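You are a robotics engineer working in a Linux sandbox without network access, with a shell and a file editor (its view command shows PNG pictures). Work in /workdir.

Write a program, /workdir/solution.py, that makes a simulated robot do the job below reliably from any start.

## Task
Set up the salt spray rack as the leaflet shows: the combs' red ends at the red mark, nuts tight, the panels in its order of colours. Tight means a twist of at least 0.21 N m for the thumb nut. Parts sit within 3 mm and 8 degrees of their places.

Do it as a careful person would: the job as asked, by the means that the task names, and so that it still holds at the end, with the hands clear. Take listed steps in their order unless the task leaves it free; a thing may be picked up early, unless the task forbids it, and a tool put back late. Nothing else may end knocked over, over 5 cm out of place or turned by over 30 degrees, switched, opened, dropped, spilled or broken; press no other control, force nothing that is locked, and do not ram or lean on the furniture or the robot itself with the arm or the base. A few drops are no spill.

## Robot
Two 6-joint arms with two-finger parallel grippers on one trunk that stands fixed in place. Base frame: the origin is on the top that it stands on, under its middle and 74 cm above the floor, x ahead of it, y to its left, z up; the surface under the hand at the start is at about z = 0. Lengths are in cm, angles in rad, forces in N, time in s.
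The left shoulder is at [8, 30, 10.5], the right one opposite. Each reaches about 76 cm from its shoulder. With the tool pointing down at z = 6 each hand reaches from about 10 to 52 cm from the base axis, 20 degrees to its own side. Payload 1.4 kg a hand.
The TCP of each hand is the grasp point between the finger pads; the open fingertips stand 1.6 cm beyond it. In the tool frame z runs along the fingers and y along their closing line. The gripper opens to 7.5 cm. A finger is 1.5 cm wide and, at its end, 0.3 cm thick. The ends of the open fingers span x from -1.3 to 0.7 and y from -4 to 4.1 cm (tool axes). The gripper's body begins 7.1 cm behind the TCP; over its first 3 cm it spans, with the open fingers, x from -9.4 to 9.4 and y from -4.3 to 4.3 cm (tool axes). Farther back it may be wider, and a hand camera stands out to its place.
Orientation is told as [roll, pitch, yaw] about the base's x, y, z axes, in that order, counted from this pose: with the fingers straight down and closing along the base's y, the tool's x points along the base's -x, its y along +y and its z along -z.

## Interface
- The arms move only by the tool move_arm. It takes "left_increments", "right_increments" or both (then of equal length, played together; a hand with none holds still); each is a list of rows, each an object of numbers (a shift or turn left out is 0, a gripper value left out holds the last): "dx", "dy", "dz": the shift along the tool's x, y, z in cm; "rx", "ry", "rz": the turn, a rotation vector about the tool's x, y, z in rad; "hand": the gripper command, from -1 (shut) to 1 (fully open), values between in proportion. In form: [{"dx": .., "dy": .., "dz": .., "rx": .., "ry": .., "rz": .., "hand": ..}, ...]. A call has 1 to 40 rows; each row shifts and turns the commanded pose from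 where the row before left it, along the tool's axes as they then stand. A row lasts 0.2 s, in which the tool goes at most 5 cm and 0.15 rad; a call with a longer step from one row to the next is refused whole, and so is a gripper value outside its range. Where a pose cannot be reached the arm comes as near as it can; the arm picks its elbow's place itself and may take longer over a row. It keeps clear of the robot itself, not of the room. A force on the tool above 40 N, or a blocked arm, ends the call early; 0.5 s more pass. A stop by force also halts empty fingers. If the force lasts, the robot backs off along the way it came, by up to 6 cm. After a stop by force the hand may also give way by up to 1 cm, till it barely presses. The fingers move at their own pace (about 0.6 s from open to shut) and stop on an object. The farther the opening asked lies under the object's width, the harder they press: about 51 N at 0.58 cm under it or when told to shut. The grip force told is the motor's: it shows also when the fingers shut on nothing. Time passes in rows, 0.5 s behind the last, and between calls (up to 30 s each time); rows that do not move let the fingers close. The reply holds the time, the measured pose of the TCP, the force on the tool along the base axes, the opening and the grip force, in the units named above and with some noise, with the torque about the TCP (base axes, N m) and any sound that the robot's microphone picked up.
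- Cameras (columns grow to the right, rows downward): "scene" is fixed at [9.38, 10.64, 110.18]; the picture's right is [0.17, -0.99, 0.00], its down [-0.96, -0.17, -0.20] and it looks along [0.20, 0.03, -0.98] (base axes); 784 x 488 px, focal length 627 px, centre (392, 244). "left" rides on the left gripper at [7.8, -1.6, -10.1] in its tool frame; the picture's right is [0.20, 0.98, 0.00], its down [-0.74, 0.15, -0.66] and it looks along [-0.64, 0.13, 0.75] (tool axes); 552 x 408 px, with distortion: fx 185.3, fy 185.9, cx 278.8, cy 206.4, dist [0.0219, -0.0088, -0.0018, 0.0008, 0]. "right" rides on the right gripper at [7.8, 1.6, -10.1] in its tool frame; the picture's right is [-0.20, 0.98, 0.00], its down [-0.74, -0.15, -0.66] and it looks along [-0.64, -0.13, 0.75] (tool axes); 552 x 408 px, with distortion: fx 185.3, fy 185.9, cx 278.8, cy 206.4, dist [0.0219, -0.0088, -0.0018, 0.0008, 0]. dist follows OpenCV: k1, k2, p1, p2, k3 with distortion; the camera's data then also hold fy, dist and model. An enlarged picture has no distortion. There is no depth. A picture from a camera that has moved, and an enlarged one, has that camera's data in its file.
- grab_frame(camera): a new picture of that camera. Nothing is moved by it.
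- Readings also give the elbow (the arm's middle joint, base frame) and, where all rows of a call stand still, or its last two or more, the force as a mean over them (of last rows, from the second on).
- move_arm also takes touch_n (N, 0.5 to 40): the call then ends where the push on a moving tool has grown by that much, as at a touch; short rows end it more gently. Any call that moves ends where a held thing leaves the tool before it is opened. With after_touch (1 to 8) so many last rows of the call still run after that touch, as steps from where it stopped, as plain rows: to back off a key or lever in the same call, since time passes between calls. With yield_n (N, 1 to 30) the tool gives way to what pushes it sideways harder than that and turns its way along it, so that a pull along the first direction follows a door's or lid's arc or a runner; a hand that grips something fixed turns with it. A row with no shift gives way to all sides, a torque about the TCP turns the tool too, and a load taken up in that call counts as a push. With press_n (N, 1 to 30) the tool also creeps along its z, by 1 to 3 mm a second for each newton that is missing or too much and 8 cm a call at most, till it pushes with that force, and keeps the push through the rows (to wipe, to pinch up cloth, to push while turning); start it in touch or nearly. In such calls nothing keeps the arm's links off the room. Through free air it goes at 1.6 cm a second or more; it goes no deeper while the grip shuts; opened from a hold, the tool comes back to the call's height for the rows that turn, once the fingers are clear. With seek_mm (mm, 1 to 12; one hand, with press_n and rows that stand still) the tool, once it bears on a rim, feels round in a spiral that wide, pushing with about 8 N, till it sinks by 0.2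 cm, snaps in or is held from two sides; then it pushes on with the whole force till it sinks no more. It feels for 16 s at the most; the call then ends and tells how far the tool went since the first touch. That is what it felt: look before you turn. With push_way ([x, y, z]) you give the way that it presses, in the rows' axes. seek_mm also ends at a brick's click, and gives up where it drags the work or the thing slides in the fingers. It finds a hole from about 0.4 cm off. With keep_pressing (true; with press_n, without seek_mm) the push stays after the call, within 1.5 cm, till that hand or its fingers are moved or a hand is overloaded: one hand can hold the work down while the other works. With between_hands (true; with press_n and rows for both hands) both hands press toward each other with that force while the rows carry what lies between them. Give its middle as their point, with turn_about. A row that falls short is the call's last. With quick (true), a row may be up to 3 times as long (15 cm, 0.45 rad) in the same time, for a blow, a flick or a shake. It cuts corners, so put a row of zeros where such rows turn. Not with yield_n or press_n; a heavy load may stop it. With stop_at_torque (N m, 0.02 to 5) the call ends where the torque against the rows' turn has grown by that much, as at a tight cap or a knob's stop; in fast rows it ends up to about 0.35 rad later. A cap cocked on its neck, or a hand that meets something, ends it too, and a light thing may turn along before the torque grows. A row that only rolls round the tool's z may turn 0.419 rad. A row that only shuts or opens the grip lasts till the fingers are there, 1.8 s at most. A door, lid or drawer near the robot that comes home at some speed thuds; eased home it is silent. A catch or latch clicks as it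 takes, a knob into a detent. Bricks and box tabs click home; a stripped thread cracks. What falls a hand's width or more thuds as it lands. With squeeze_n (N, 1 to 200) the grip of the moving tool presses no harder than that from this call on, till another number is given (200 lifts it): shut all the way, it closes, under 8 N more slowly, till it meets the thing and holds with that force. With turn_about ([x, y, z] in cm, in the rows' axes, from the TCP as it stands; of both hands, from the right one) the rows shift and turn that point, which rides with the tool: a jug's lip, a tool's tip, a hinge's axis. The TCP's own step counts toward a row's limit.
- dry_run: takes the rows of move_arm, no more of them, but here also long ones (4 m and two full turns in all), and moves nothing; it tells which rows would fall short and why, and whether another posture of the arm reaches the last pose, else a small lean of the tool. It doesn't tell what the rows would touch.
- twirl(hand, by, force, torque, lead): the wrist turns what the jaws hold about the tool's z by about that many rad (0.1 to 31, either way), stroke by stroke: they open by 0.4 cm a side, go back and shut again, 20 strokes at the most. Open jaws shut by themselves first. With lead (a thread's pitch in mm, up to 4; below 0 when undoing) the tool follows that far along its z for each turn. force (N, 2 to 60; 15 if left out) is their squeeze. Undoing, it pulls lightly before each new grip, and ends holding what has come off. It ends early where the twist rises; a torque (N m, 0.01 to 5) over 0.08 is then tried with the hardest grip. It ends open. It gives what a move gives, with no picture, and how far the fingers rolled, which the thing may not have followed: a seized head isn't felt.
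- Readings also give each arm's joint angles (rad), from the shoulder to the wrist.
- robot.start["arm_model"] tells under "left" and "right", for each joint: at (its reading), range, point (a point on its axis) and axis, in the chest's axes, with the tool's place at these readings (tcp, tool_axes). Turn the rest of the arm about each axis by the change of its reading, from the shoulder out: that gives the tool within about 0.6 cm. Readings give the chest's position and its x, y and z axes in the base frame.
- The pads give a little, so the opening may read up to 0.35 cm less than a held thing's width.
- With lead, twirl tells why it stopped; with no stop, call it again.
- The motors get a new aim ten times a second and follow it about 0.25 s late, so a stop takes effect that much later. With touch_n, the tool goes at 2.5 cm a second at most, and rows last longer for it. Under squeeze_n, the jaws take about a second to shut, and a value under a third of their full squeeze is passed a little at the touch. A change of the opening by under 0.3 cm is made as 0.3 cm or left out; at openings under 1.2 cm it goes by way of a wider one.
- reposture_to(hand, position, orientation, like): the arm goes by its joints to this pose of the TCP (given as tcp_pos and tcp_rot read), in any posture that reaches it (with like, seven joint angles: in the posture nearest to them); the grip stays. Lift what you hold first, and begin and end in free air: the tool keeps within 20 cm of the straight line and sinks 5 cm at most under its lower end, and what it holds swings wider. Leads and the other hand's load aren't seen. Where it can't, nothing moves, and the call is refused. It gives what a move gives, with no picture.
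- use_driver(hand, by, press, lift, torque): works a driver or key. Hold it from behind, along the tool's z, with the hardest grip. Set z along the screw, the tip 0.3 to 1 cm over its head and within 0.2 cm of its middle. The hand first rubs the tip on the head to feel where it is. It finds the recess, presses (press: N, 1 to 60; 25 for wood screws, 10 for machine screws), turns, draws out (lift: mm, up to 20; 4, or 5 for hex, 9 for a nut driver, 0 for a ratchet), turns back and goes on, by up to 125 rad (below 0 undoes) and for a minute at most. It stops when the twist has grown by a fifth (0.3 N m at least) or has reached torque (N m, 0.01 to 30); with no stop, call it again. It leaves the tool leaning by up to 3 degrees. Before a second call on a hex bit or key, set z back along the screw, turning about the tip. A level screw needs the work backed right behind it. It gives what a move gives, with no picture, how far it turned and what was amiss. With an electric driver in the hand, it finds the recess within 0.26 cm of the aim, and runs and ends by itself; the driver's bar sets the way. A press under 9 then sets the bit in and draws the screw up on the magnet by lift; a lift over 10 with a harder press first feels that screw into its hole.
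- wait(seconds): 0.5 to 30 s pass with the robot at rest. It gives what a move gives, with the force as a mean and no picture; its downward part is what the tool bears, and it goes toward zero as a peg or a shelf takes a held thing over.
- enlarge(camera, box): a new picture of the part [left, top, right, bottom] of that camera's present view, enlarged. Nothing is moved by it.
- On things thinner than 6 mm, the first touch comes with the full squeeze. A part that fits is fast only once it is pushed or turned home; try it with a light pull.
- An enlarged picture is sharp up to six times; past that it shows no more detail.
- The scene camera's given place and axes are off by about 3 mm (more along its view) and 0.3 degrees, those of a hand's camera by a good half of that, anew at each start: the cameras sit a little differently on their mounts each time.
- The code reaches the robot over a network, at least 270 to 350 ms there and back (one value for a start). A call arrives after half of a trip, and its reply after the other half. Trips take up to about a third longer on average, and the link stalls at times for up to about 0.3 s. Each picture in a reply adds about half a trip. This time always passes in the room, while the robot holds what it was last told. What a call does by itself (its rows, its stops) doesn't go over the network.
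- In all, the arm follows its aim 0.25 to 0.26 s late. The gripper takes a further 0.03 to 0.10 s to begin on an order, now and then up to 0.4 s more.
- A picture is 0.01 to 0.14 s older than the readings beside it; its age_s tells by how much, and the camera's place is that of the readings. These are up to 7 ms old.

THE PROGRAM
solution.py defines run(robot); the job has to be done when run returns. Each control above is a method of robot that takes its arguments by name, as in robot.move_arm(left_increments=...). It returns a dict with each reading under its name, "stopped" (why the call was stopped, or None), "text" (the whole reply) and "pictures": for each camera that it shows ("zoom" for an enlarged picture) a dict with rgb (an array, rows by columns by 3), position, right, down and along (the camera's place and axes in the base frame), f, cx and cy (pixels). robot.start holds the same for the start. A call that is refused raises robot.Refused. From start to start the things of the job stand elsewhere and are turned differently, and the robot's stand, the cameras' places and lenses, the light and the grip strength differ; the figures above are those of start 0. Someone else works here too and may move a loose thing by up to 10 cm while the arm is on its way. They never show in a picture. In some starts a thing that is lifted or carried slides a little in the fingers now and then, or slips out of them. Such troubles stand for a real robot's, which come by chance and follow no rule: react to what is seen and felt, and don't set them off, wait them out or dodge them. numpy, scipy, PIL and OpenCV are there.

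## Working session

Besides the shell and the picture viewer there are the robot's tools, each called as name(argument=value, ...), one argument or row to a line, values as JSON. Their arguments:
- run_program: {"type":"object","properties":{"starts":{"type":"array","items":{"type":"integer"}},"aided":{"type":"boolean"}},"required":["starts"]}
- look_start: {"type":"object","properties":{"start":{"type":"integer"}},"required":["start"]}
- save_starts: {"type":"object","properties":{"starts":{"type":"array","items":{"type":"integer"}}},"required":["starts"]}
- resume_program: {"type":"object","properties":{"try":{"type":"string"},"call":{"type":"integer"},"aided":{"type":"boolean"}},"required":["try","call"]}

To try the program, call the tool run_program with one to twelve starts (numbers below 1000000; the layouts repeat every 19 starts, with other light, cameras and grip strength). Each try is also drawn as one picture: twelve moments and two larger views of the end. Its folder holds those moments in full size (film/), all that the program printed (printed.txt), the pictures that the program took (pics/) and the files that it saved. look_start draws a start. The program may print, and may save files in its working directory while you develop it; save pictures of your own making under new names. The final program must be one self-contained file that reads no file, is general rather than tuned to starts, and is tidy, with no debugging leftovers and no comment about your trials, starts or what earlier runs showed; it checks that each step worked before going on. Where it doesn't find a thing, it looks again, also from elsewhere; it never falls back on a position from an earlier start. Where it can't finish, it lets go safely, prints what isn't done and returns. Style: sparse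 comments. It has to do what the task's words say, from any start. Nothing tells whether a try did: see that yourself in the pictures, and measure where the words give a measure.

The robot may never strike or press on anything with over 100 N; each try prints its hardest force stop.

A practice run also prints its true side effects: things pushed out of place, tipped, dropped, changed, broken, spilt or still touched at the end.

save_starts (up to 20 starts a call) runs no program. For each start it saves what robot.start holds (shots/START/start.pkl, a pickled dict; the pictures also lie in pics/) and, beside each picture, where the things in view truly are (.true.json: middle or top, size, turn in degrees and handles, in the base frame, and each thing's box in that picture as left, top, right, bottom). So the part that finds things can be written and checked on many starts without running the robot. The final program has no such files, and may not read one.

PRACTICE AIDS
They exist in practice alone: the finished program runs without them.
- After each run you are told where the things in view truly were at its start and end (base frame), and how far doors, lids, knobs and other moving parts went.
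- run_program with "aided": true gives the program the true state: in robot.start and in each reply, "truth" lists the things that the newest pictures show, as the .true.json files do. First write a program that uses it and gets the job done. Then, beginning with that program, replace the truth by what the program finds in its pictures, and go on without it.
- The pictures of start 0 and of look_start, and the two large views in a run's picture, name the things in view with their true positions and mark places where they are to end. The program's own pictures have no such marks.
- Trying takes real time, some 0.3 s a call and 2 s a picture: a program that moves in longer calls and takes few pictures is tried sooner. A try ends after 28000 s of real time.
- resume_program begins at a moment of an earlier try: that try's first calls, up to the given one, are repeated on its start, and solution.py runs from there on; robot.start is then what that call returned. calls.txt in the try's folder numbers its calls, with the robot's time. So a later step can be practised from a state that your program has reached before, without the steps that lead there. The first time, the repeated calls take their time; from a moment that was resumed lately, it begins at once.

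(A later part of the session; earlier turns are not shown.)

```bash
cd /workdir; cat src/p2_shapes.py; cat dev/harness.py dev/e13.py dev/cfg.py dev/build.sh
```

```text
# ---------------------------------------------------------------- shapes

PLAIN, SOLID, WHITE, DARK, RED, BLUE, YELLOW, ORANGE, PAINT = range(9)
PLATE = 1.4
GROOVES = (-1.5, -5.9)
STUD_X, STUD_Y, STUD_TOP = 13.8, -3.7, 4.9
RING_X, RING_Y = 7.5, 5.1
LEAN = 20 * DEG
SLOTS = -10.0 + 3.5 * np.arange(6)
BLOCK_SLOTS = -10.0 + 4.0 * np.arange(6)
PAGE = shift(z=0.3) @ rx(60 * DEG)


def box(x0, x1, y0, y1, z0, z1):
    return np.array(list(itertools.product((x0, x1), (y0, y1), (z0, z1))), float)


def rectangle(x0, x1, y0, y1, z):
    return np.array([(x0, y0, z), (x1, y0, z), (x1, y1, z), (x0, y1, z)], float)


def circle(r, z, centre=(0, 0), n=32):
    t = np.arange(n) * 2 * np.pi / n
    r = r * (1 + 3.3 / n ** 2)
    return np.c_[centre[0] + r * np.cos(t), centre[1] + r * np.sin(t), np.full(n, z)]


def lathe(profile, centre=(0, 0), n=32):
    return np.vstack([circle(r, z, centre, n) for r, z in profile])


def grid(xs, ys, zs):
    return np.array(list(itertools.product(xs, ys, zs)), float)


class Shape:
    """Convex solids for contact and occlusion, edges for fitting, coloured spots for finding."""

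    def __init__(self, name, count=1):
        self.name, self.count = name, count
        self.solids, self.corners = [], []
        self.edges, self.spots, self.balls = np.zeros((0, 17)), np.zeros((0, 5)), np.zeros((0, 4))
        self.round, self.lift, self.patches = False, 0.015, []
        self.rests = [np.eye(4)]
        self.twins = [np.eye(4)]

    def edge(self, a, b, n1, n2, crease, colour, inward):
        self.edges = np.vstack([self.edges, np.r_[a, b, n1, n2, crease, colour, inward]])

    def solid(self, V, colour=None, crease=0.9, above=-9.0):
        hull = ConvexHull(V)
        self.solids.append(np.unique(hull.equations.round(4), axis=0))
        self.corners.append(V[hull.vertices])
        for f, neighbours in enumerate(hull.neighbors if colour is not None else []):
            for k, g in enumerate(neighbours):
                n1, n2 = hull.equations[[f, g], :3]
                a, b = V[np.delete(hull.simplices[f], k)]
                if g > f and n1 @ n2 < 0.9999 and max(a[2], b[2]) > above:
                    self.edge(a, b, n1, n2, n1 @ n2 < crease, colour, -n1 - n2)

    def outline(self, P, colour=PLAIN, normal=UP):
        for a, b in zip(P, np.roll(P, -1, 0)):
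            self.edge(a, b, normal, np.zeros(3), 1, colour, P.mean(0) - (a + b) / 2)

    def spot(self, P, colour, weight):
        self.spots = np.vstack([self.spots, np.c_[P, np.full(len(P), colour), np.full(len(P), weight / len(P))]])

    def ball(self, P, radius):
        self.balls = np.vstack([self.balls, np.c_[P, np.full(len(P), radius)]])


def make_base():
    s = Shape("base")
    s.solid(np.vstack([box(-16.2, 16.2, -8.5, 8.5, 0.22, PLATE - 0.22), box(-15.98, 15.98, -8.28, 8.28, 0, PLATE)]),
            SOLID, crease=-1)
    s.outline(rectangle(-15.3, -11.7, 1.5, 3.1, PLATE), RED)
    for y in GROOVES:
        s.outline(rectangle(-15.14, 15.14, y - 0.74, y + 0.74, PLATE + 0.5))
        s.solid(box(-15.35, 15.35, y - 0.955, y + 0.955, PLATE, PLATE + 0.5), PLAIN)
    for k in (-1, 1):
        for r in (2.28, 2.63):
            s.outline(circle(r, PLATE + 0.53, (k * RING_X, RING_Y)))
        s.solid(lathe([(2.6, PLATE), (2.6, PLATE + 0.5)], (k * RING_X, RING_Y), 12))
        s.solid(lathe([(0.39, PLATE), (0.39, STUD_TOP - 0.12), (0.29, STUD_TOP)], (k * STUD_X, STUD_Y), 16), WHITE,
                crease=-1, above=PLATE + 0.1)
    s.anchor, s.colour, s.pitch = np.array([-13.5, 2.3, PLATE]), RED, 4 * DEG
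    s.spot(grid(np.linspace(-15, 15, 8), np.linspace(-7.5, 7.5, 4), [PLATE]), SOLID, 0.7)
    s.spot(grid((-14.5, -13.5, -12.5), [2.3], [PLATE]), RED, 0.3)
    s.spot(np.vstack([grid(np.linspace(-15, 15, 6), (-10, 10), [0.5]), grid((-17.7, 17.7), (-6, 0, 6), [0.5])]),
           SOLID, -0.6)
    return s


def make_comb():
    s = Shape("comb", 2)
    profile = [(-15, 0), (-15, 1), (-11.6, 1), (-11.6, 3.2)]
    for x in SLOTS:
        mouth, throat = x + 2.4 * np.tan(LEAN), x + 2.0 * np.tan(LEAN)
        profile += [(mouth - 0.35, 3.2), (throat - 0.15, 2.8), (x - 0.15, 0.8), (x + 0.15, 0.8), (throat + 0.15, 2.8),
                    (mouth + 0.35, 3.2)]
    P = np.array([(x, 0, z) for x, z in profile + [(11.6, 3.2), (11.6, 1), (15, 1), (15, 0)]], float)
    across = np.array([0, 0.6, 0])
    normals = np.cross(unit(np.roll(P, -1, 0) - P), [0, 1, 0])
    for a, b, n, before in zip(P, np.roll(P, -1, 0), normals, np.roll(normals, 1, 0)):
        in_slot = max(abs(a[0]), abs(b[0])) < 11 and min(a[2], b[2]) < 3
        colour = RED if max(a[0], b[0]) < -9.4 and min(a[2], b[2]) > 0.9 else WHITE if min(a[2], b[2]) > 0.9 else PLAIN
        for k in (-1, 1):
            s.edge(a + k * across, b + k * across, n, k * unit(across), 1, PLAIN if in_slot else colour, -n - k * across)
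        if abs(a[0]) > 11 or a[2] > 3:
            s.edge(a - across, a + across, n, before, 1, PLAIN, -n - before)
    s.solid(box(-15, 15, -0.6, 0.6, 0, 1))
    s.solid(box(-11.6, 11.6, -0.6, 0.6, 0, 3.2))
    s.anchor, s.colour, s.pitch = np.array([-10.6, 0, 2.6]), RED, 1.5 * DEG
    s.spot(np.array([(-14, 0, 0.9), (-12.7, 0, 0.9), (-10.6, 0, 2.2), (-10.6, 0, 3.1)]), RED, 0.35)
    s.spot(np.vstack([grid(SLOTS + 2.6, [0], [3.2]), [(13.5, 0, 1)]]), WHITE, 0.35)
    s.spot(grid(np.linspace(-8, 14, 8), [0], [0.9]), SOLID, 0.3)
    s.spot(grid(np.linspace(-12, 12, 7), (-3.5, 3.5), [1.6]), WHITE, -0.4)
    s.spot(np.array([(-17, 0, 1), (-11, -3.5, 1.6), (-11, 3.5, 1.6), (-6, 0, 2)]), RED, -0.3)
    s.ball(grid(np.linspace(-14.5, 14.5, 30), [0], [0.55]), 0.6)
    s.ball(grid(np.linspace(-11, 11, 23), [0], [2.6]), 0.7)
    s.rests += [shift(z=0.6) @ rx(k * np.pi / 2) for k in (-1, 1)]
    return s


def make_bar():
    s = Shape("bar", 2)
    s.solid(box(-1, 1, -3.6, 3.6, -0.5, 0.5), BLUE)
    for k in (-1, 1):
        s.outline(circle(0.467, 0.5 * k, n=16), normal=k * UP)
    s.anchor, s.colour, s.pitch = np.zeros(3), BLUE, 10 * DEG
    s.spot(grid((-0.6, 0.6), (-3.1, -1.2, 1.2, 3.1), [0.2]), BLUE, 1)
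    s.spot(np.vstack([grid((-2.2, 2.2), (-3, -1, 1, 3), [0]), grid([0], (-4.8, 4.8), [0])]), BLUE, -0.8)
    s.ball(grid((-0.5, 0.5), np.linspace(-3.1, 3.1, 8), [0]), 0.55)
    s.rests = [shift(z=0.5), shift(z=1.0) @ ry(np.pi / 2)]
    s.twins = [np.eye(4), rx(np.pi), ry(np.pi), rz(np.pi)]
    return s


def make_nut():
    s = Shape("nut", 2)
    s.solid(lathe([(1.4, 0.6), (1.4, 1.6)]), YELLOW)
    s.solid(lathe([(0.9, 0), (0.9, 0.6)]), YELLOW)
    s.outline(circle(0.43, 1.6, n=16))
    s.outline(circle(0.43, 0, n=16), normal=-UP)
    s.anchor, s.colour, s.pitch, s.round = np.array([0, 0, 1.1]), YELLOW, 20 * DEG, True
    s.spot(lathe([(1.0, 0.9), (1.0, 1.4)], n=6), YELLOW, 1)
    s.spot(circle(2.8, 1.0, n=8), YELLOW, -0.9)
    s.ball(circle(0.85, 1.1, n=8), 0.6)
    s.ball(circle(0.5, 0.4, n=5), 0.42)
    s.rests += [shift(z=1.6) @ rx(np.pi), shift(z=1.4) @ rx(np.pi / 2)]
    return s


def make_cylinder():
    s = Shape("cylinder", 2)
    s.solid(lathe([(2.2, 0), (2.2, 0.6), (2.1, 0.7)]), BLUE, crease=-1)
    s.solid(lathe([(1.45, 0.7), (1.45, 10)]), SOLID, above=1)
    s.outline(circle(1.28, 10))
    s.anchor, s.colour, s.pitch, s.round = np.array([0, 0, 0.4]), BLUE, 10 * DEG, True
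    s.spot(circle(1.8, 0.4, n=10), BLUE, 0.8)
    s.spot(grid([0], [0], np.linspace(3, 9.5, 5)), SOLID, 0.3)
    s.spot(circle(3.6, 0.4, n=10), BLUE, -0.7)
    s.ball(circle(1.75, 0.42, n=14), 0.5)
    s.ball(grid([0], [0], np.linspace(1.6, 8.8, 7)), 1.6)
    s.rests += [shift(z=2.195) @ rx(np.pi / 2 + np.arctan(0.75 / 9.4))]
    return s


def make_funnel():
    s = Shape("funnel", 2)
    s.solid(lathe([(0.43, 3.0), (2.9, 7.0), (2.9, 7.8)]), ORANGE, crease=-1, above=3.1)
    s.solid(lathe([(0.35, 0), (0.43, 3.0)], n=16), ORANGE, crease=-1)
    s.anchor, s.colour, s.pitch, s.round = np.array([0, 0, 6.3]), ORANGE, 10 * DEG, True
    s.spot(lathe([(2.5, 7.4), (1.5, 5.3)], n=8), ORANGE, 0.75)
    s.spot(grid([0], [0], (0.5, 1.5, 2.5, 3.5)), ORANGE, 0.25)
    s.spot(np.vstack([lathe([(4.2, 7.6), (3.4, 3.0)], n=8)]), ORANGE, -0.6)
    s.ball(circle(2.35, 7.3, n=14), 0.65)
    s.ball(np.array([(0, 0, 5.9)]), 1.9)
    s.ball(np.array([(0, 0, 4.3)]), 1.1)
    s.ball(grid([0], [0], np.linspace(0.4, 3, 5)), 0.45)
    s.rests += [shift(z=0.33) @ rx(np.pi / 2 - np.arctan(2.55 / 7)), shift(z=7.8) @ rx(np.pi)]
    s.lift = 0.4
    return s


def make_panel():
    s = Shape("panel", 6)
    s.solid(box(-0.1, 0.1, -3.5, 3.5, 0, 10), SOLID)
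    s.anchor, s.colour, s.pitch = np.array([0, 0, 5.0]), SOLID, 8 * DEG
    s.spot(grid([0], (-3, -1, 1, 3), np.linspace(0.5, 9.5, 5)), SOLID, 1)
    s.spot(np.vstack([grid([0], (-4.3, 4.3), (1, 4, 6, 9)), grid([0], (-2, 2), (-0.8, 10.8))]), SOLID, -0.8)
    s.ball(grid([0], np.linspace(-3.25, 3.25, 8), np.linspace(0.25, 9.75, 11)), 0.3)
    s.rests = [shift(z=0.1) @ ry(np.pi / 2)]
    s.twins = [np.eye(4), rz(np.pi)]
    s.patches = [grid([0], np.linspace(-3, 3, 9), np.linspace(3.5, 9.4, 9))]
    return s


def make_block(filled=()):
    s = Shape("block")
    s.solid(box(-11.5, 11.5, -2.5, 2.5, 0, 0.6), SOLID, above=0.1)
    for x in BLOCK_SLOTS:
        s.solid(box(x - 0.93, x + 0.93, -2.5, 2.5, 0, 2.6), PLAIN, above=1)
    s.anchor, s.colour, s.pitch = np.array([-10, 0, 2.0]), SOLID, 4 * DEG
    s.spot(grid(np.linspace(-11, 11, 8), (-1.8, 1.8), [0.8]), SOLID, 0.4 if filled else 1)
    s.spot(np.vstack([grid(BLOCK_SLOTS, (-5, 5), [0.5]), grid((-13.5, 13.5), (-2, 2), [0.5])]), SOLID, -0.3 if filled else -0.8)
    for x in filled:
        s.solid(box(x - 0.1, x + 0.1, -3.5, 3.5, 0.6, 10.6), SOLID)
        s.spot(grid([x], (-2.7, 0, 2.7), (6, 9.7)), PAINT, 0.5 / len(filled))
        s.spot(grid([x], (-2.7, 0, 2.7), (6, 9.7)), SOLID, 0.4 / len(filled))
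        s.spot(grid([x], (-5, 5), [10]), SOLID, -0.25 / len(filled))
    if len(filled) == len(BLOCK_SLOTS):
        s.anchor, s.colour = np.array([-10, 0, 8.0]), PAINT
    return s


def make_stand():
    s = Shape("stand")
    s.solid(box(-7, 7, -2.5, 2.5, 0, 0.8), SOLID)
    for x in (-4.5, 4.5):
        s.solid(lathe([(1.2, 0.8), (1.2, 4.8)], (x, 0), 20), PLAIN, above=1)
        s.outline(circle(0.92, 4.8, (x, 0), 20), DARK)
    s.anchor, s.colour, s.pitch = np.array([0, 0, 0.8]), SOLID, 8 * DEG
    s.spot(grid(np.linspace(-6.4, 6.4, 6), (-1.9, 1.9), [0.6]), SOLID, 0.75)
    s.spot(grid((-4.5, 4.5), [0], [4.8]), DARK, 0.25)
    s.spot(np.vstack([grid((-6, -2, 2, 6), (-3.9, 3.9), [0.4]), grid((-8.4, 8.4), (-1.5, 1.5), [0.4])]), SOLID, -0.8)
    return s


def make_leaflet():
    s = Shape("leaflet")
    facing = PAGE[:3, 2]
    s.solid(np.vstack([apply(PAGE, box(-21, 21, 0, 29.7, -0.3, -0.05)), rectangle(-21, 21, 0.3, 15, 0)]))
    s.outline(apply(PAGE, rectangle(-21, 21, 0, 29.7, 0)), WHITE, facing)
    s.outline(apply(PAGE, rectangle(3.5, 16.5, 1.07, 7.82, 0)), DARK, facing)
    for u in (7.0, 13.0):
        s.outline(apply(PAGE, circle(1.13, 0, (u, 6.47), 16)), ORANGE, facing)
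    s.anchor, s.colour, s.pitch = apply(PAGE, np.array([[7.0, 6.47, 0]]))[0], ORANGE, 3 * DEG
    s.spot(apply(PAGE, grid((7, 13), [6.47], [0])), ORANGE, 0.4)
    s.spot(apply(PAGE, grid((4.3, 10, 15.7), (5, 7.2), [0])), DARK, 0.3)
    s.spot(apply(PAGE, grid((-17, -2, 1.7, 18.5), (2, 7), [0])), WHITE, 0.3)
    s.spot(apply(PAGE, grid((-23, 23), (2, 8), [0])), WHITE, -0.2)
    s.patches = [apply(PAGE, grid(u + np.linspace(-0.25, 0.35, 4), np.linspace(1.8, 4.15, 9), [0]))
                 for u in 6.7 + 1.41 * np.arange(6)]
    return s


def make_finger():
    """One finger, its pad in the plane y = 0; rows hold z, back x, front x and thickness."""
    s = Shape("finger")
    rows = [(1.65, -0.8, 0.7, 0.3), (0.7, -1.5, 0.75, 0.5), (-0.3, -2.3, 0.8, 0.75), (-1.5, -3.4, 0.9, 1.1),
            (-2.8, -4.5, 1.0, 1.6), (-4.3, -6.5, 1.1, 2.0), (-5.6, -10, 1.2, 2.4)]
    s.solid(np.vstack([box(x0, x1, 0, t, z, z) for z, x0, x1, t in rows]))
    for z, x0, x1, t in rows:
        r = t / 2
        xs = np.linspace(x0 + r, x1 - r, int((x1 - x0) / max(0.55, 1.5 * r)) + 1)
        s.ball(grid(xs, [r], [min(z, 1.65 - r)]), r)
    return s


def make_palm():
    s = Shape("palm")
    s.solid(box(-9.6, 1.2, -4.4, 4.4, -8.8, -5.8))
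    s.solid(lathe([(3.0, -8.8), (3.0, -19)], (-4.4, 0), 12))
    return s


BASE, COMB, BAR, NUT, CYLINDER, FUNNEL = make_base(), make_comb(), make_bar(), make_nut(), make_cylinder(), make_funnel()
PANEL, BLOCK, STAND, LEAFLET, FINGER, PALM = make_panel(), make_block(), make_stand(), make_leaflet(), make_finger(), make_palm()
MIRROR = np.diag([1.0, -1, 1, 1])
SEATS = {COMB: shift(0, GROOVES, PLATE), BAR: shift([-STUD_X, STUD_X], STUD_Y, PLATE + 1.5),
         NUT: shift([-STUD_X, STUD_X], STUD_Y, STUD_TOP), PANEL: shift(SLOTS, STUD_Y, PLATE + 0.8) @ ry(LEAN),
         CYLINDER: shift([-RING_X, RING_X], RING_Y, PLATE), FUNNEL: shift([-RING_X, RING_X], RING_Y, PLATE + 5.62)}


def line_of_balls(link, a, b, n, radius):
    return np.c_[np.linspace(a, b, n), np.full(n, radius), np.full(n, link)]


def arm_balls(side, opening):
    """Rows of x, y, z, radius and the number of the frame that carries the ball."""
    finger = np.c_[FINGER.balls + [0, opening / 2, 0, 0], np.full(len(FINGER.balls), 6)]
    palm = [line_of_balls(6, (-8.2, y, -7.4), (-0.2, y, -7.4), 4, 1.9) for y in (-3, 0, 3)]
    return np.vstack([finger, finger * [1, -1, 1, 1, 1], *palm,
                      line_of_balls(6, (-4.4, 0, -10.5), (-4.4, 0, -17), 3, 3.8),
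                      line_of_balls(6, (0, -0.5 * side, -11.8), (6, -1.4 * side, -11.8), 3, 1.4),
                      line_of_balls(6, (8.8, -1.7 * side, -11), (8.8, -1.7 * side, -11), 1, 2.5),
                      line_of_balls(4, (0, 0, 0), (0, 0, 7.4), 3, 4.8),
                      line_of_balls(2, (0, 0, 0), (3, 0, 6), 2, 5.0),
                      line_of_balls(2, (7, 0, 6), (21, 0, 6), 4, 4.3),
                      line_of_balls(1, (0, 0, 6), (0, 0, 22), 5, 4.8)])


# ======== development harness ========
import sys as _sys, time as _time, traceback as _tb, functools as _ft, os as _os, pickle as _pickle
_sys.path.insert(0, '/workdir/dev')
import pk as _pk
np.set_printoptions(precision=2, suppress=True, linewidth=200)
_LOG = open('log.txt', 'a', buffering=1); _os.makedirs('st', exist_ok=True)
class _Proxy:
    def __init__(s, robot, n=0): s._r, s.n, s.t, s.start, s.Refused, s.job, s.truth, s.last = robot, n, robot.start.get('t', 0), robot.start, robot.Refused, None, None, None
    def __getattr__(s, name):
        f = getattr(s._r, name)
        def call(**k):
            if name in ('grab_frame', 'enlarge') and s.job is not None and DUMP_LOOKS:
                w = s.job.world; P = w.P; w.P = P.astype(np.float32); _pk.dump(s.job, f'st/look{s.n+1}.pkl', globals(), s); w.P = P
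            s.n += 1
            try: r = f(**k)
            except s.Refused as e: log('REFUSED', name, e); raise
            s.t = r.get('t', s.t); s.last = r
            if r.get('truth'): s.truth = r['truth']
            if r.get('stopped'): log('STOPPED', name, r['stopped'])
            for line in r['text'].split('\n'):
                if 'sound' in line or 'heard' in line or 'microphone' in line: log('SOUND', line[:200])
            return r
        return call
_R = None; _DEPTH = [0]; DUMP_LOOKS = True
def _s(x):
    if isinstance(x, Thing): return f'{x}{_R.job.world.things.index(x)}' if x.shape else x.name
    if isinstance(x, Arm): return x.name
    if isinstance(x, Way): return f'way({x.cost:.1f} {x.arm.name} f{x.family} t{x.twin} o{x.opening:.1f})'
    if isinstance(x, Place): return f'place({x.parent} {x.pose[:3,3]})'
    if isinstance(x, Shape): return x.name
    if isinstance(x, dict): return '{' + ' '.join(f'{_s(k)}:{_s(v)}' for k, v in x.items() if v is not None) + '}'
    if isinstance(x, np.ndarray): return str(x) if x.size < 7 else (str(x[:3, 3]) if x.shape == (4, 4) else '.')
    if isinstance(x, (list, tuple)): return '[' + ' '.join(map(_s, x[:6])) + ']'
    if isinstance(x, float): return f'{x:.2f}'
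    return '.' if callable(x) or isinstance(x, Picture) else str(x)
def log(*a): print(f'{_R.n:4d} {_R.t:5.0f}s', ' ' * _DEPTH[0], *map(_s, a), file=_LOG)
def trace(cls, names, before=True, after=None, save=False):
    for name in names.split():
        def wrap(f, name=name):
            @_ft.wraps(f)
            def g(self, *a, **k):
                if save: _pk.dump(_R.job, f'st/job{_R.n}.pkl', globals(), _R)
                if before: log(name + ('*' if save else ''), *a)
                _DEPTH[0] += before
                try: r = f(self, *a, **k)
                except Trouble as e: _DEPTH[0] -= before; log(name, 'TROUBLE', e); raise
                _DEPTH[0] -= before
                if after: after(name, self, a, r)
                return r
            return g
        if hasattr(cls, name): setattr(cls, name, wrap(getattr(cls, name)))
def _off(name, job, a, r):
    arm, thing, place = a[:3]
    if thing.known:
        d = untwist(job.offset(thing, place)); M, H = job.world.relative(thing, place.parent); sd = np.sqrt(np.abs(np.diag(H @ job.world.P @ H.T)))
        log(' =', name, r, d[:3], d[3:] / DEG, 'sd', sd[:3], sd[3:] / DEG)
trace(Job, 'deliver survey colour_order finish', save=True)
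trace(Job, 'pick insert set_down hand_over screw tighten', save=True)
trace(Job, 'grasp check_hold let_go steer bring leave recover look_at park drag')
trace(Job, 'watch', False, _off)
trace(Job, 'look', False, lambda n, j, a, r: log('look', a[0], 'zoom' if len(a) > 1 and a[1] is not None else '', r))
trace(Job, 'travel glide', False, lambda n, j, a, r: log(n, a[0], a[0].true_tool(), (a[0].q / DEG).round()))
trace(Arm, 'settle', False, lambda n, arm, a, r: log(n, r))
trace(Arm, 'shut open', False, lambda n, arm, a, r: log(n, a[0], '->', arm.width))
trace(World, 'search', False, lambda n, w, a, r: r and log('found', a[1], a[1].pose))
trace(Planner, 'plan', False, lambda n, p, a, r: log('plan', p.thing, r))
def begin(robot, state=None):
    global _R
    _R = _Proxy(robot)
    if state:
        _R.n = int(state.split('job')[-1].split('.')[0]); _R.job = _pk.load(state, globals(), _R)
    else: _R.job = Job(_R)
    return _R.job
def save(name): _pk.dump(_R.job, name, globals(), _R)
def run(robot):
    job = begin(robot)
    try: job.work()
    except SystemExit: print('exit', _R.n)
    except Trouble as e: print('gave up', e, _R.n)
    save(f'st/job{_R.n}.pkl')
    arm = [a for a in job.arms if a.held][0]; nut = arm.held
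    if nut.shape is not NUT: return
    place = Place(job.base, SEATS[NUT][0], 0)
    job.glide(arm, [shift(z=-0.55) @ arm.true_tool()], 0.2); job.watch(arm, nut, place); save(f'st/job{_R.n}.pkl')
    for by in (3, 6, 20):
        r = _R.twirl(hand=arm.name, by=by, lead=1.25, torque=0.3); arm.read(r); log(r['text'][:1500]); log(arm.true_tool(), (arm.q / DEG).round())
        job.look(arm.camera, around(frame_of(place)[:3, 3], 4), [job.base])
STATE='/workdir/runs/014_start4/st/job19.pkl'
#!/bin/bash
cd /workdir/src; cat p[0-9]_*.py > /tmp/t.py
if [ -n "$1" ]; then cat /tmp/t.py /workdir/dev/harness.py /workdir/dev/$1 > /workdir/solution.py; fi
```

```bash
cd /workdir; cat src/p3_vision.py
```

```text
# ---------------------------------------------------------------- pictures

TABLE_TINT = np.array([-0.26, -0.01])


class Lens:
    def __init__(self, data):
        self.size = np.array(np.shape(data["rgb"])[1::-1])
        self.focal = np.array([data["f"], data.get("fy", data["f"])])
        self.centre = np.array([data["cx"], data["cy"]])
        self.distortion = data.get("dist")
        left, _, right = np.linalg.svd(np.c_[data["right"], data["down"], data["along"]])
        self.given = shift(*data["position"])
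        self.given[:3, :3] = left @ right

    def pixels(self, X):
        p = X[..., :2] / np.maximum(X[..., 2:], 0.5)
        if self.distortion is not None:
            k1, k2, p1, p2, _ = self.distortion
            x, y = p[..., 0], p[..., 1]
            r2 = np.minimum(x * x + y * y, 5)
            g = 1 + k1 * r2 + k2 * r2 * r2
            p = np.stack([x * g + 2 * p1 * x * y + p2 * (r2 + 2 * x * x),
                          y * g + p1 * (r2 + 2 * y * y) + 2 * p2 * x * y], -1)
        return p * self.focal + self.centre

    def shows(self, U, border=3):
        return ((U > border) & (U < self.size - border)).all(-1)

    def may_show(self, X):
        U = self.pixels(X[X[:, 2] > 1])
        return len(U) > 0 and (U.max(0) > 0).all() and (U.min(0) < self.size).all()


class Picture(Lens):
    def __init__(self, data, eye):
        super().__init__(data)
        self.eye, self.rgb = eye, np.asarray(data["rgb"])
        L = np.log(cv2.GaussianBlur(self.rgb.astype(np.float32), (0, 0), 0.6) + 20)
        self.shades = np.dstack([L.mean(2), 1.3 * (L[..., 0] - L[..., 1]), L[..., 2] - L[..., 1]])
        self.sort_colours()

    def sort_colours(self):
        """Maps of how well each pixel fits each colour, with the table as white balance."""
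        L = np.log(cv2.GaussianBlur(self.rgb.astype(np.float32), (0, 0), 0.8) + 10)
        u, v, light = L[..., 0] - L[..., 1], L[..., 2] - L[..., 1], L[..., 1]
        table = (u < -0.14) & (u > -0.45) & (v - u > 0.13) & (np.abs(v) < 0.15) & (light > 4.2)
        if table.mean() > 0.06:
            self.eye.cast = np.array([np.median(u[table]), np.median(v[table])]) - TABLE_TINT
        level = np.median(light[table]) if table.mean() > 0.02 else np.percentile(light, 60) + 0.25
        u, v, light = u - self.eye.cast[0], v - self.eye.cast[1], light - level
        self.tints = np.dstack([u, v, light])
        table = ramp(u, -0.09, -0.19) * ramp(np.abs(v), 0.25, 0.12) * ramp(light, -1.3, -0.8)
        red = ramp(u, 0.15, 0.4) * ramp(v + 0.4 * u, -0.1, 0.08)
        blue = ramp(v, 0.16, 0.33) * ramp(u, 0.1, -0.1)
        yellow = ramp(v, -0.25, -0.5) * ramp(u, -0.27, -0.12) * ramp(u + 0.3 * v, 0.14, 0.02)
        orange = ramp(v + 0.4 * u, 0, -0.2) * ramp(u + 0.3 * v, 0.1, 0.25)
        green = ramp(u, -0.15, -0.3) * ramp(v, -0.15, -0.28)
        white = ramp(np.hypot(u + 0.03, v + 0.03), 0.24, 0.15) * ramp(light, -0.3, -0.05)
        paint = np.maximum.reduce([red, blue, yellow, green])
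        self.maps = np.stack([0 * u, 1 - table, white, ramp(light, -0.55, -0.95), red, blue, yellow, orange, paint])
        self.maps = self.maps.astype(np.float32)

    def sample(self, maps, colour, U):
        I = np.clip(U, 0, self.size - 1).astype(int)
        return maps[colour, I[..., 1], I[..., 0]]

    def tint(self, X, cover):
        """The colour at some points and a 1, both weighted by the pixels that show them."""
        X = X[(X[:, 2] > 2) & self.shows(self.pixels(X))]
        I = self.pixels(X[~cover.hides(X)]).astype(int)
        pixels = len(np.unique(I // 2, axis=0))
        return np.r_[np.median(self.tints[I[:, 1], I[:, 0]], 0), 1] * pixels if pixels > 4 else np.zeros(4)

    def steps(self, U, N, reach):
        """Strength of a change of colour along each normal, at every half pixel."""
        s = np.arange(-reach - 1, reach + 1.01, 0.5)
        along, total = np.c_[N[:, 1], -N[:, 0]], 0
        for k in (-1.2, 0, 1.2):
            Q = (U[:, None] + s[:, None] * N[:, None] + k * along[:, None] - 0.5).astype(np.float32)
            total = total + cv2.remap(self.shades, Q[..., 0], Q[..., 1], cv2.INTER_LINEAR,
                                      borderMode=cv2.BORDER_REPLICATE) / 3
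        return norm(total[:, 3:-1] - total[:, 1:-3], axis=2)


def pierced(X, eye, solids, margin):
    """Which of the points cannot be seen from the eye."""
    hit = np.zeros(len(X), bool)
    for S in solids:
        a, b = X @ S[:, :3].T + S[:, 3] - margin, (eye - X) @ S[:, :3].T
        t = -a / np.where(np.abs(b) < 1e-9, 1e-9, b)
        enter, leave = np.where(b < -1e-9, t, 0).max(1), np.where(b >= -1e-9, t, 1).min(1)
        hit |= np.maximum(enter, 0) < np.minimum(leave, 1)
    return hit


def near_rays(X, centres, radii):
    t = np.clip(X @ centres.T / (X * X).sum(1)[:, None], 0, 1)
    return norm(t[..., None] * X[:, None] - centres, axis=2) < radii


class Cover:
    """What may hide a point from a camera: shapes and balls, in the camera's frame."""

    def __init__(self, shapes, balls):
        self.shapes, self.balls = shapes, balls
        bounds = [np.vstack(shape.corners) for shape, _, _ in shapes]
        self.centres = np.array([apply(M, (V.max(0) + V.min(0))[None] / 2)[0] for V, (_, M, _) in zip(bounds, shapes)])
        self.radii = np.array([norm(np.ptp(V, axis=0)) / 2 + 1 for V in bounds])

    def hides(self, X):
        hit = near_rays(X, self.balls[:, :3], self.balls[:, 3]).any(1)
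        if self.shapes:
            for close, (shape, M, margin) in zip(near_rays(X, self.centres, self.radii).T, self.shapes):
                close = close & ~hit
                if close.any():
                    back = inv(M)
                    hit[close] = pierced(apply(back, X[close]), back[:3, 3], shape.solids, margin)
        return hit


class Contour:
    """Points on the visible edges of a shape with the pose M in a picture's camera frame."""

    def __init__(self, picture, shape, M, cover):
        eye, E = inv(M)[:3, 3], shape.edges
        front1, front2 = (((eye - E[:, :3]) * E[:, k:k + 3]).sum(1) > 0 for k in (6, 9))
        keep = np.where(E[:, 12] > 0, front1 | front2, front1 != front2)
        E, colour = E[keep], np.where(front1 & front2, PLAIN, E[:, 13])[keep].astype(int)
        a, d = E[:, :3], E[:, 3:6] - E[:, :3]
        sight = a + d / 2 - eye
        count = norm(np.cross(d, sight), axis=1) / np.maximum((sight ** 2).sum(1), 25) * picture.focal[0]
        count /= np.clip(count.sum() / 150, 1.2, 3)
        ends = np.r_[0, np.cumsum(np.minimum(count, 400))]
        u = np.arange(0.5, ends[-1])
        i = np.searchsorted(ends, u) - 1
        X = a[i] + d[i] * ((u - ends[i]) / (ends[i + 1] - ends[i]))[:, None]
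        Y = apply(M, X)
        ok = (Y[:, 2] > 2) & picture.shows(picture.pixels(Y), 4)
        ok[ok] = ~pierced(X[ok], eye, shape.solids, -0.03)
        self.whole = ok.sum()
        ok[ok] = ~cover.hides(Y[ok])
        ok[np.flatnonzero(ok)[RNG.permutation(ok.sum())[900:]]] = False
        self.X, self.Y, i = X[ok], Y[ok], i[ok]
        self.U, self.colour, self.edge = picture.pixels(self.Y), colour[i], np.flatnonzero(keep)[i]
        T = unit(picture.pixels(apply(M, self.X + 0.01 * unit(d[i]))) - self.U)
        N = np.c_[-T[:, 1], T[:, 0]]
        inward = picture.pixels(apply(M, self.X + 0.01 * E[i, 14:17])) - self.U
        self.N = N * np.where((inward * N).sum(1) < 0, -1, 1)[:, None]


def pixel_jacobian(picture, M, X):
    U = picture.pixels(apply(M, X))
    return np.stack([(picture.pixels(apply(M @ twist(1e-4 * e), X)) - U) * 1e4 for e in np.eye(6)], 2)


def align(picture, U, N, colour, J, C):
    """The twist, within the spread C, that best puts outlines around their colours."""
    used = np.flatnonzero(colour > 0)
    if len(used) < 8:
        return np.zeros(6)
    used = RNG.permutation(used)[:250]
    U, N, colour, root = U[used], N[used], colour[used], np.linalg.cholesky(C)
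    J = (J[used] @ root).astype(np.float32)
    weight = 1 / np.sqrt(np.bincount(colour)[colour])
    weight /= weight.sum()
    width = np.median(np.sqrt((J ** 2).sum((1, 2)) / 2))
    Z = np.vstack([np.zeros(6), RNG.normal(size=(1200, 6)) * 1.2])
    maps, scale = picture.maps.copy(), 1.0
    while True:
        blur = max(1.2, 0.4 * width * scale)
        for c in np.unique(colour):
            maps[c] = cv2.blur(cv2.blur(picture.maps[c], (int(1.2 * blur) * 2 + 1,) * 2), (int(blur) * 2 + 1,) * 2)
        Q = U + (Z.astype(np.float32) @ J.reshape(-1, 6).T).reshape(len(Z), -1, 2)
        contrast = picture.sample(maps, colour, Q + blur * N) - picture.sample(maps, colour, Q - blur * N)
        best = Z[np.argsort(0.002 * (Z * Z).sum(1) - contrast @ weight)[:16]]
        if width * scale < 1.0:
            return root @ best[0]
        scale *= 0.65
        Z = np.vstack([best, np.repeat(best, 24, 0) + RNG.normal(size=(384, 6)) * scale * 0.65])


def nearest_steps(strength, expected, window):
    s = (np.arange(strength.shape[1]) - strength.shape[1] // 2) * 0.5
    peak = np.zeros(strength.shape, bool)
    peak[:, 1:-1] = (strength[:, 1:-1] >= strength[:, :-2]) & (strength[:, 1:-1] > strength[:, 2:])
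    score = peak * strength / (strength + 0.05) * np.exp(-0.5 * ((s - expected[:, None]) / window) ** 2)
    j, rows = np.clip(score.argmax(1), 1, len(s) - 2), np.arange(len(strength))
    a, b, c = strength[rows, j - 1], strength[rows, j], strength[rows, j + 1]
    offset = s[j] + 0.25 * np.clip((a - c) / np.minimum(a - 2 * b + c, -1e-6), -1, 1)
    return offset, np.where(score[rows, j] > 0.02, (b / (b + 0.04)) ** 2, 0)


class Fit:
    """A shape's pose in a picture, sought within the spread C around M; quality is the share of edges met."""

    def __init__(self, picture, shape, M, C, cover):
        self.M, self.quality, self.contrast, self.points = M, 0.0, 0.0, 0
        total, prior = np.zeros(7), block_diag(inv(C), 0)
        blur = np.diag([0] * 6 + [1 / 0.3 ** 2])  # blur moves all edges in or out alike
        for window in (0, 2.5, 1.5, 1.0):
            c = Contour(picture, shape, self.M, cover)
            if len(c.X) < 15:
                return
            J = pixel_jacobian(picture, self.M, c.X)
            if shape.round:
                J[..., 5] = 0
            if window == 0:
                d = align(picture, c.U, c.N, c.colour, J, C)
            else:
                J = np.c_[(J * c.N[..., None]).sum(1), np.ones(len(J))]
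                strength = picture.steps(c.U, c.N, 7)
                noise = 0.35 ** 2 + (0.015 * picture.focal[0] / np.median(c.Y[:, 2])) ** 2
                d = np.r_[self.best_start(strength, J[:, :6], C, total[:6]), 0] if window == 2.5 else np.zeros(7)
                for _ in range(4):
                    offset, weight = nearest_steps(strength, J @ d, window)
                    weight = weight / (1 + ((offset - J @ d) / (0.5 * window)) ** 2)
                    W = J.T * weight * min(1, 40 / max(weight.sum(), 1)) / noise
                    d = np.linalg.solve(W @ J + prior + blur, W @ offset - prior @ total)
            total[:6] += d[:6]
            self.M = self.M @ twist(d[:6])
        self.contour, self.points = c, len(c.X)
        miss = offset - J @ d
        self.met = (np.abs(miss) < 1) & (weight > 0.1)
        self.quality = self.met.mean()
        coloured = c.colour > 0
        if coloured.sum() > 5:
            inside, outside = (picture.sample(picture.maps, c.colour, c.U + k * c.N) for k in (2, -2))
            self.contrast = (inside - outside)[coloured].mean()
        noise = inv(W @ J + 0.01 * prior + blur)
        self.noise = noise[:6, :6]
        self.shifted = untwist(inv(M) @ self.M) + (noise @ (W @ miss - 0.01 * prior @ total - blur @ d))[:6]

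    @staticmethod
    def best_start(strength, J, C, total):
        """Tries many small twists, so that the fit does not settle on a neighbouring line."""
        root = np.linalg.cholesky(inv(inv(C) + J.T @ J / (len(J) * 1.5)))
        used = RNG.permutation(len(J))[:300]
        gain = np.sqrt(strength[used] / (strength[used] + 0.1))
        D, rows = np.vstack([np.zeros(6), RNG.normal(size=(900, 6)) @ root.T]), np.arange(len(used))
        for scale in (0.6, 0.35, 0.2, 0.1):
            smooth = gaussian_filter1d(gain, 3 * scale, axis=1)
            j = np.clip(np.rint(D @ J[used].T * 2).astype(int) + gain.shape[1] // 2, 0, gain.shape[1] - 1)
            cost = 0.003 * (((D + total) @ inv(C)) * (D + total)).sum(1) - smooth[rows, j].mean(1)
            best = D[np.argsort(cost)[:12]]
            D = np.vstack([best, np.repeat(best, 25, 0) + RNG.normal(size=(300, 6)) @ root.T * scale])
        return best[0]


def candidates(picture, camera, shape, rest, cover, allowed):
    """Likely poses of a shape that rests on the table, best first."""
    anchor = apply(rest, shape.anchor[None])[0]
    rows, cols = np.nonzero(picture.maps[shape.colour, ::2, ::2] > 0.5)
    rays = np.c_[(np.c_[cols, rows] * 2 + 0.5 - picture.centre) / picture.focal, np.ones(len(rows))]
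    fall = rays @ camera[2, :3]
    rays = (rays * ((anchor[2] - camera[2, 3]) / np.minimum(fall, -1e-6))[:, None])[fall < -0.1]
    seeds = apply(camera, rays)
    keep = allowed(seeds)
    cell = 0.5 if shape.colour in (RED, ORANGE, YELLOW, BLUE) else 1.0
    _, first = np.unique(np.rint(seeds[keep, :2] / cell), axis=0, return_index=True)
    seeds, rays = seeds[keep][first], rays[keep][first]
    seeds = RNG.permutation(seeds[~cover.hides(rays)])[:700] if len(seeds) else seeds
    if not len(seeds):
        return []
    upright = shape.round and abs(rest[2, 2]) > 0.99
    yaws = np.zeros(1) if upright else np.arange(0, 2 * np.pi, shape.pitch)
    turned = rz(yaws) @ shift(-anchor[0], -anchor[1]) @ rest
    spots = apply(turned, shape.spots[:, :3]) @ camera[:3, :3]
    origins = apply(inv(camera), seeds * [1, 1, 0])
    colour, weight = shape.spots[:, 3].astype(int), shape.spots[:, 4]
    score = np.zeros((len(seeds), len(yaws)))
    for i, origin in enumerate(origins):
        U = picture.pixels(spots + origin)
        score[i] = np.where(picture.shows(U, 0), picture.sample(picture.maps, colour, U), 0.3) @ weight
    found = []
    while len(found) < 5 and score.max() > 0.4:
        i, j = np.unravel_index(score.argmax(), score.shape)
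        found.append((score[i, j], shift(*seeds[i, :2]) @ turned[j]))
        score[np.ix_(norm(seeds - seeds[i], axis=1) < 2.5, np.cos(yaws - yaws[j]) > 0.9)] = 0
    return found
```

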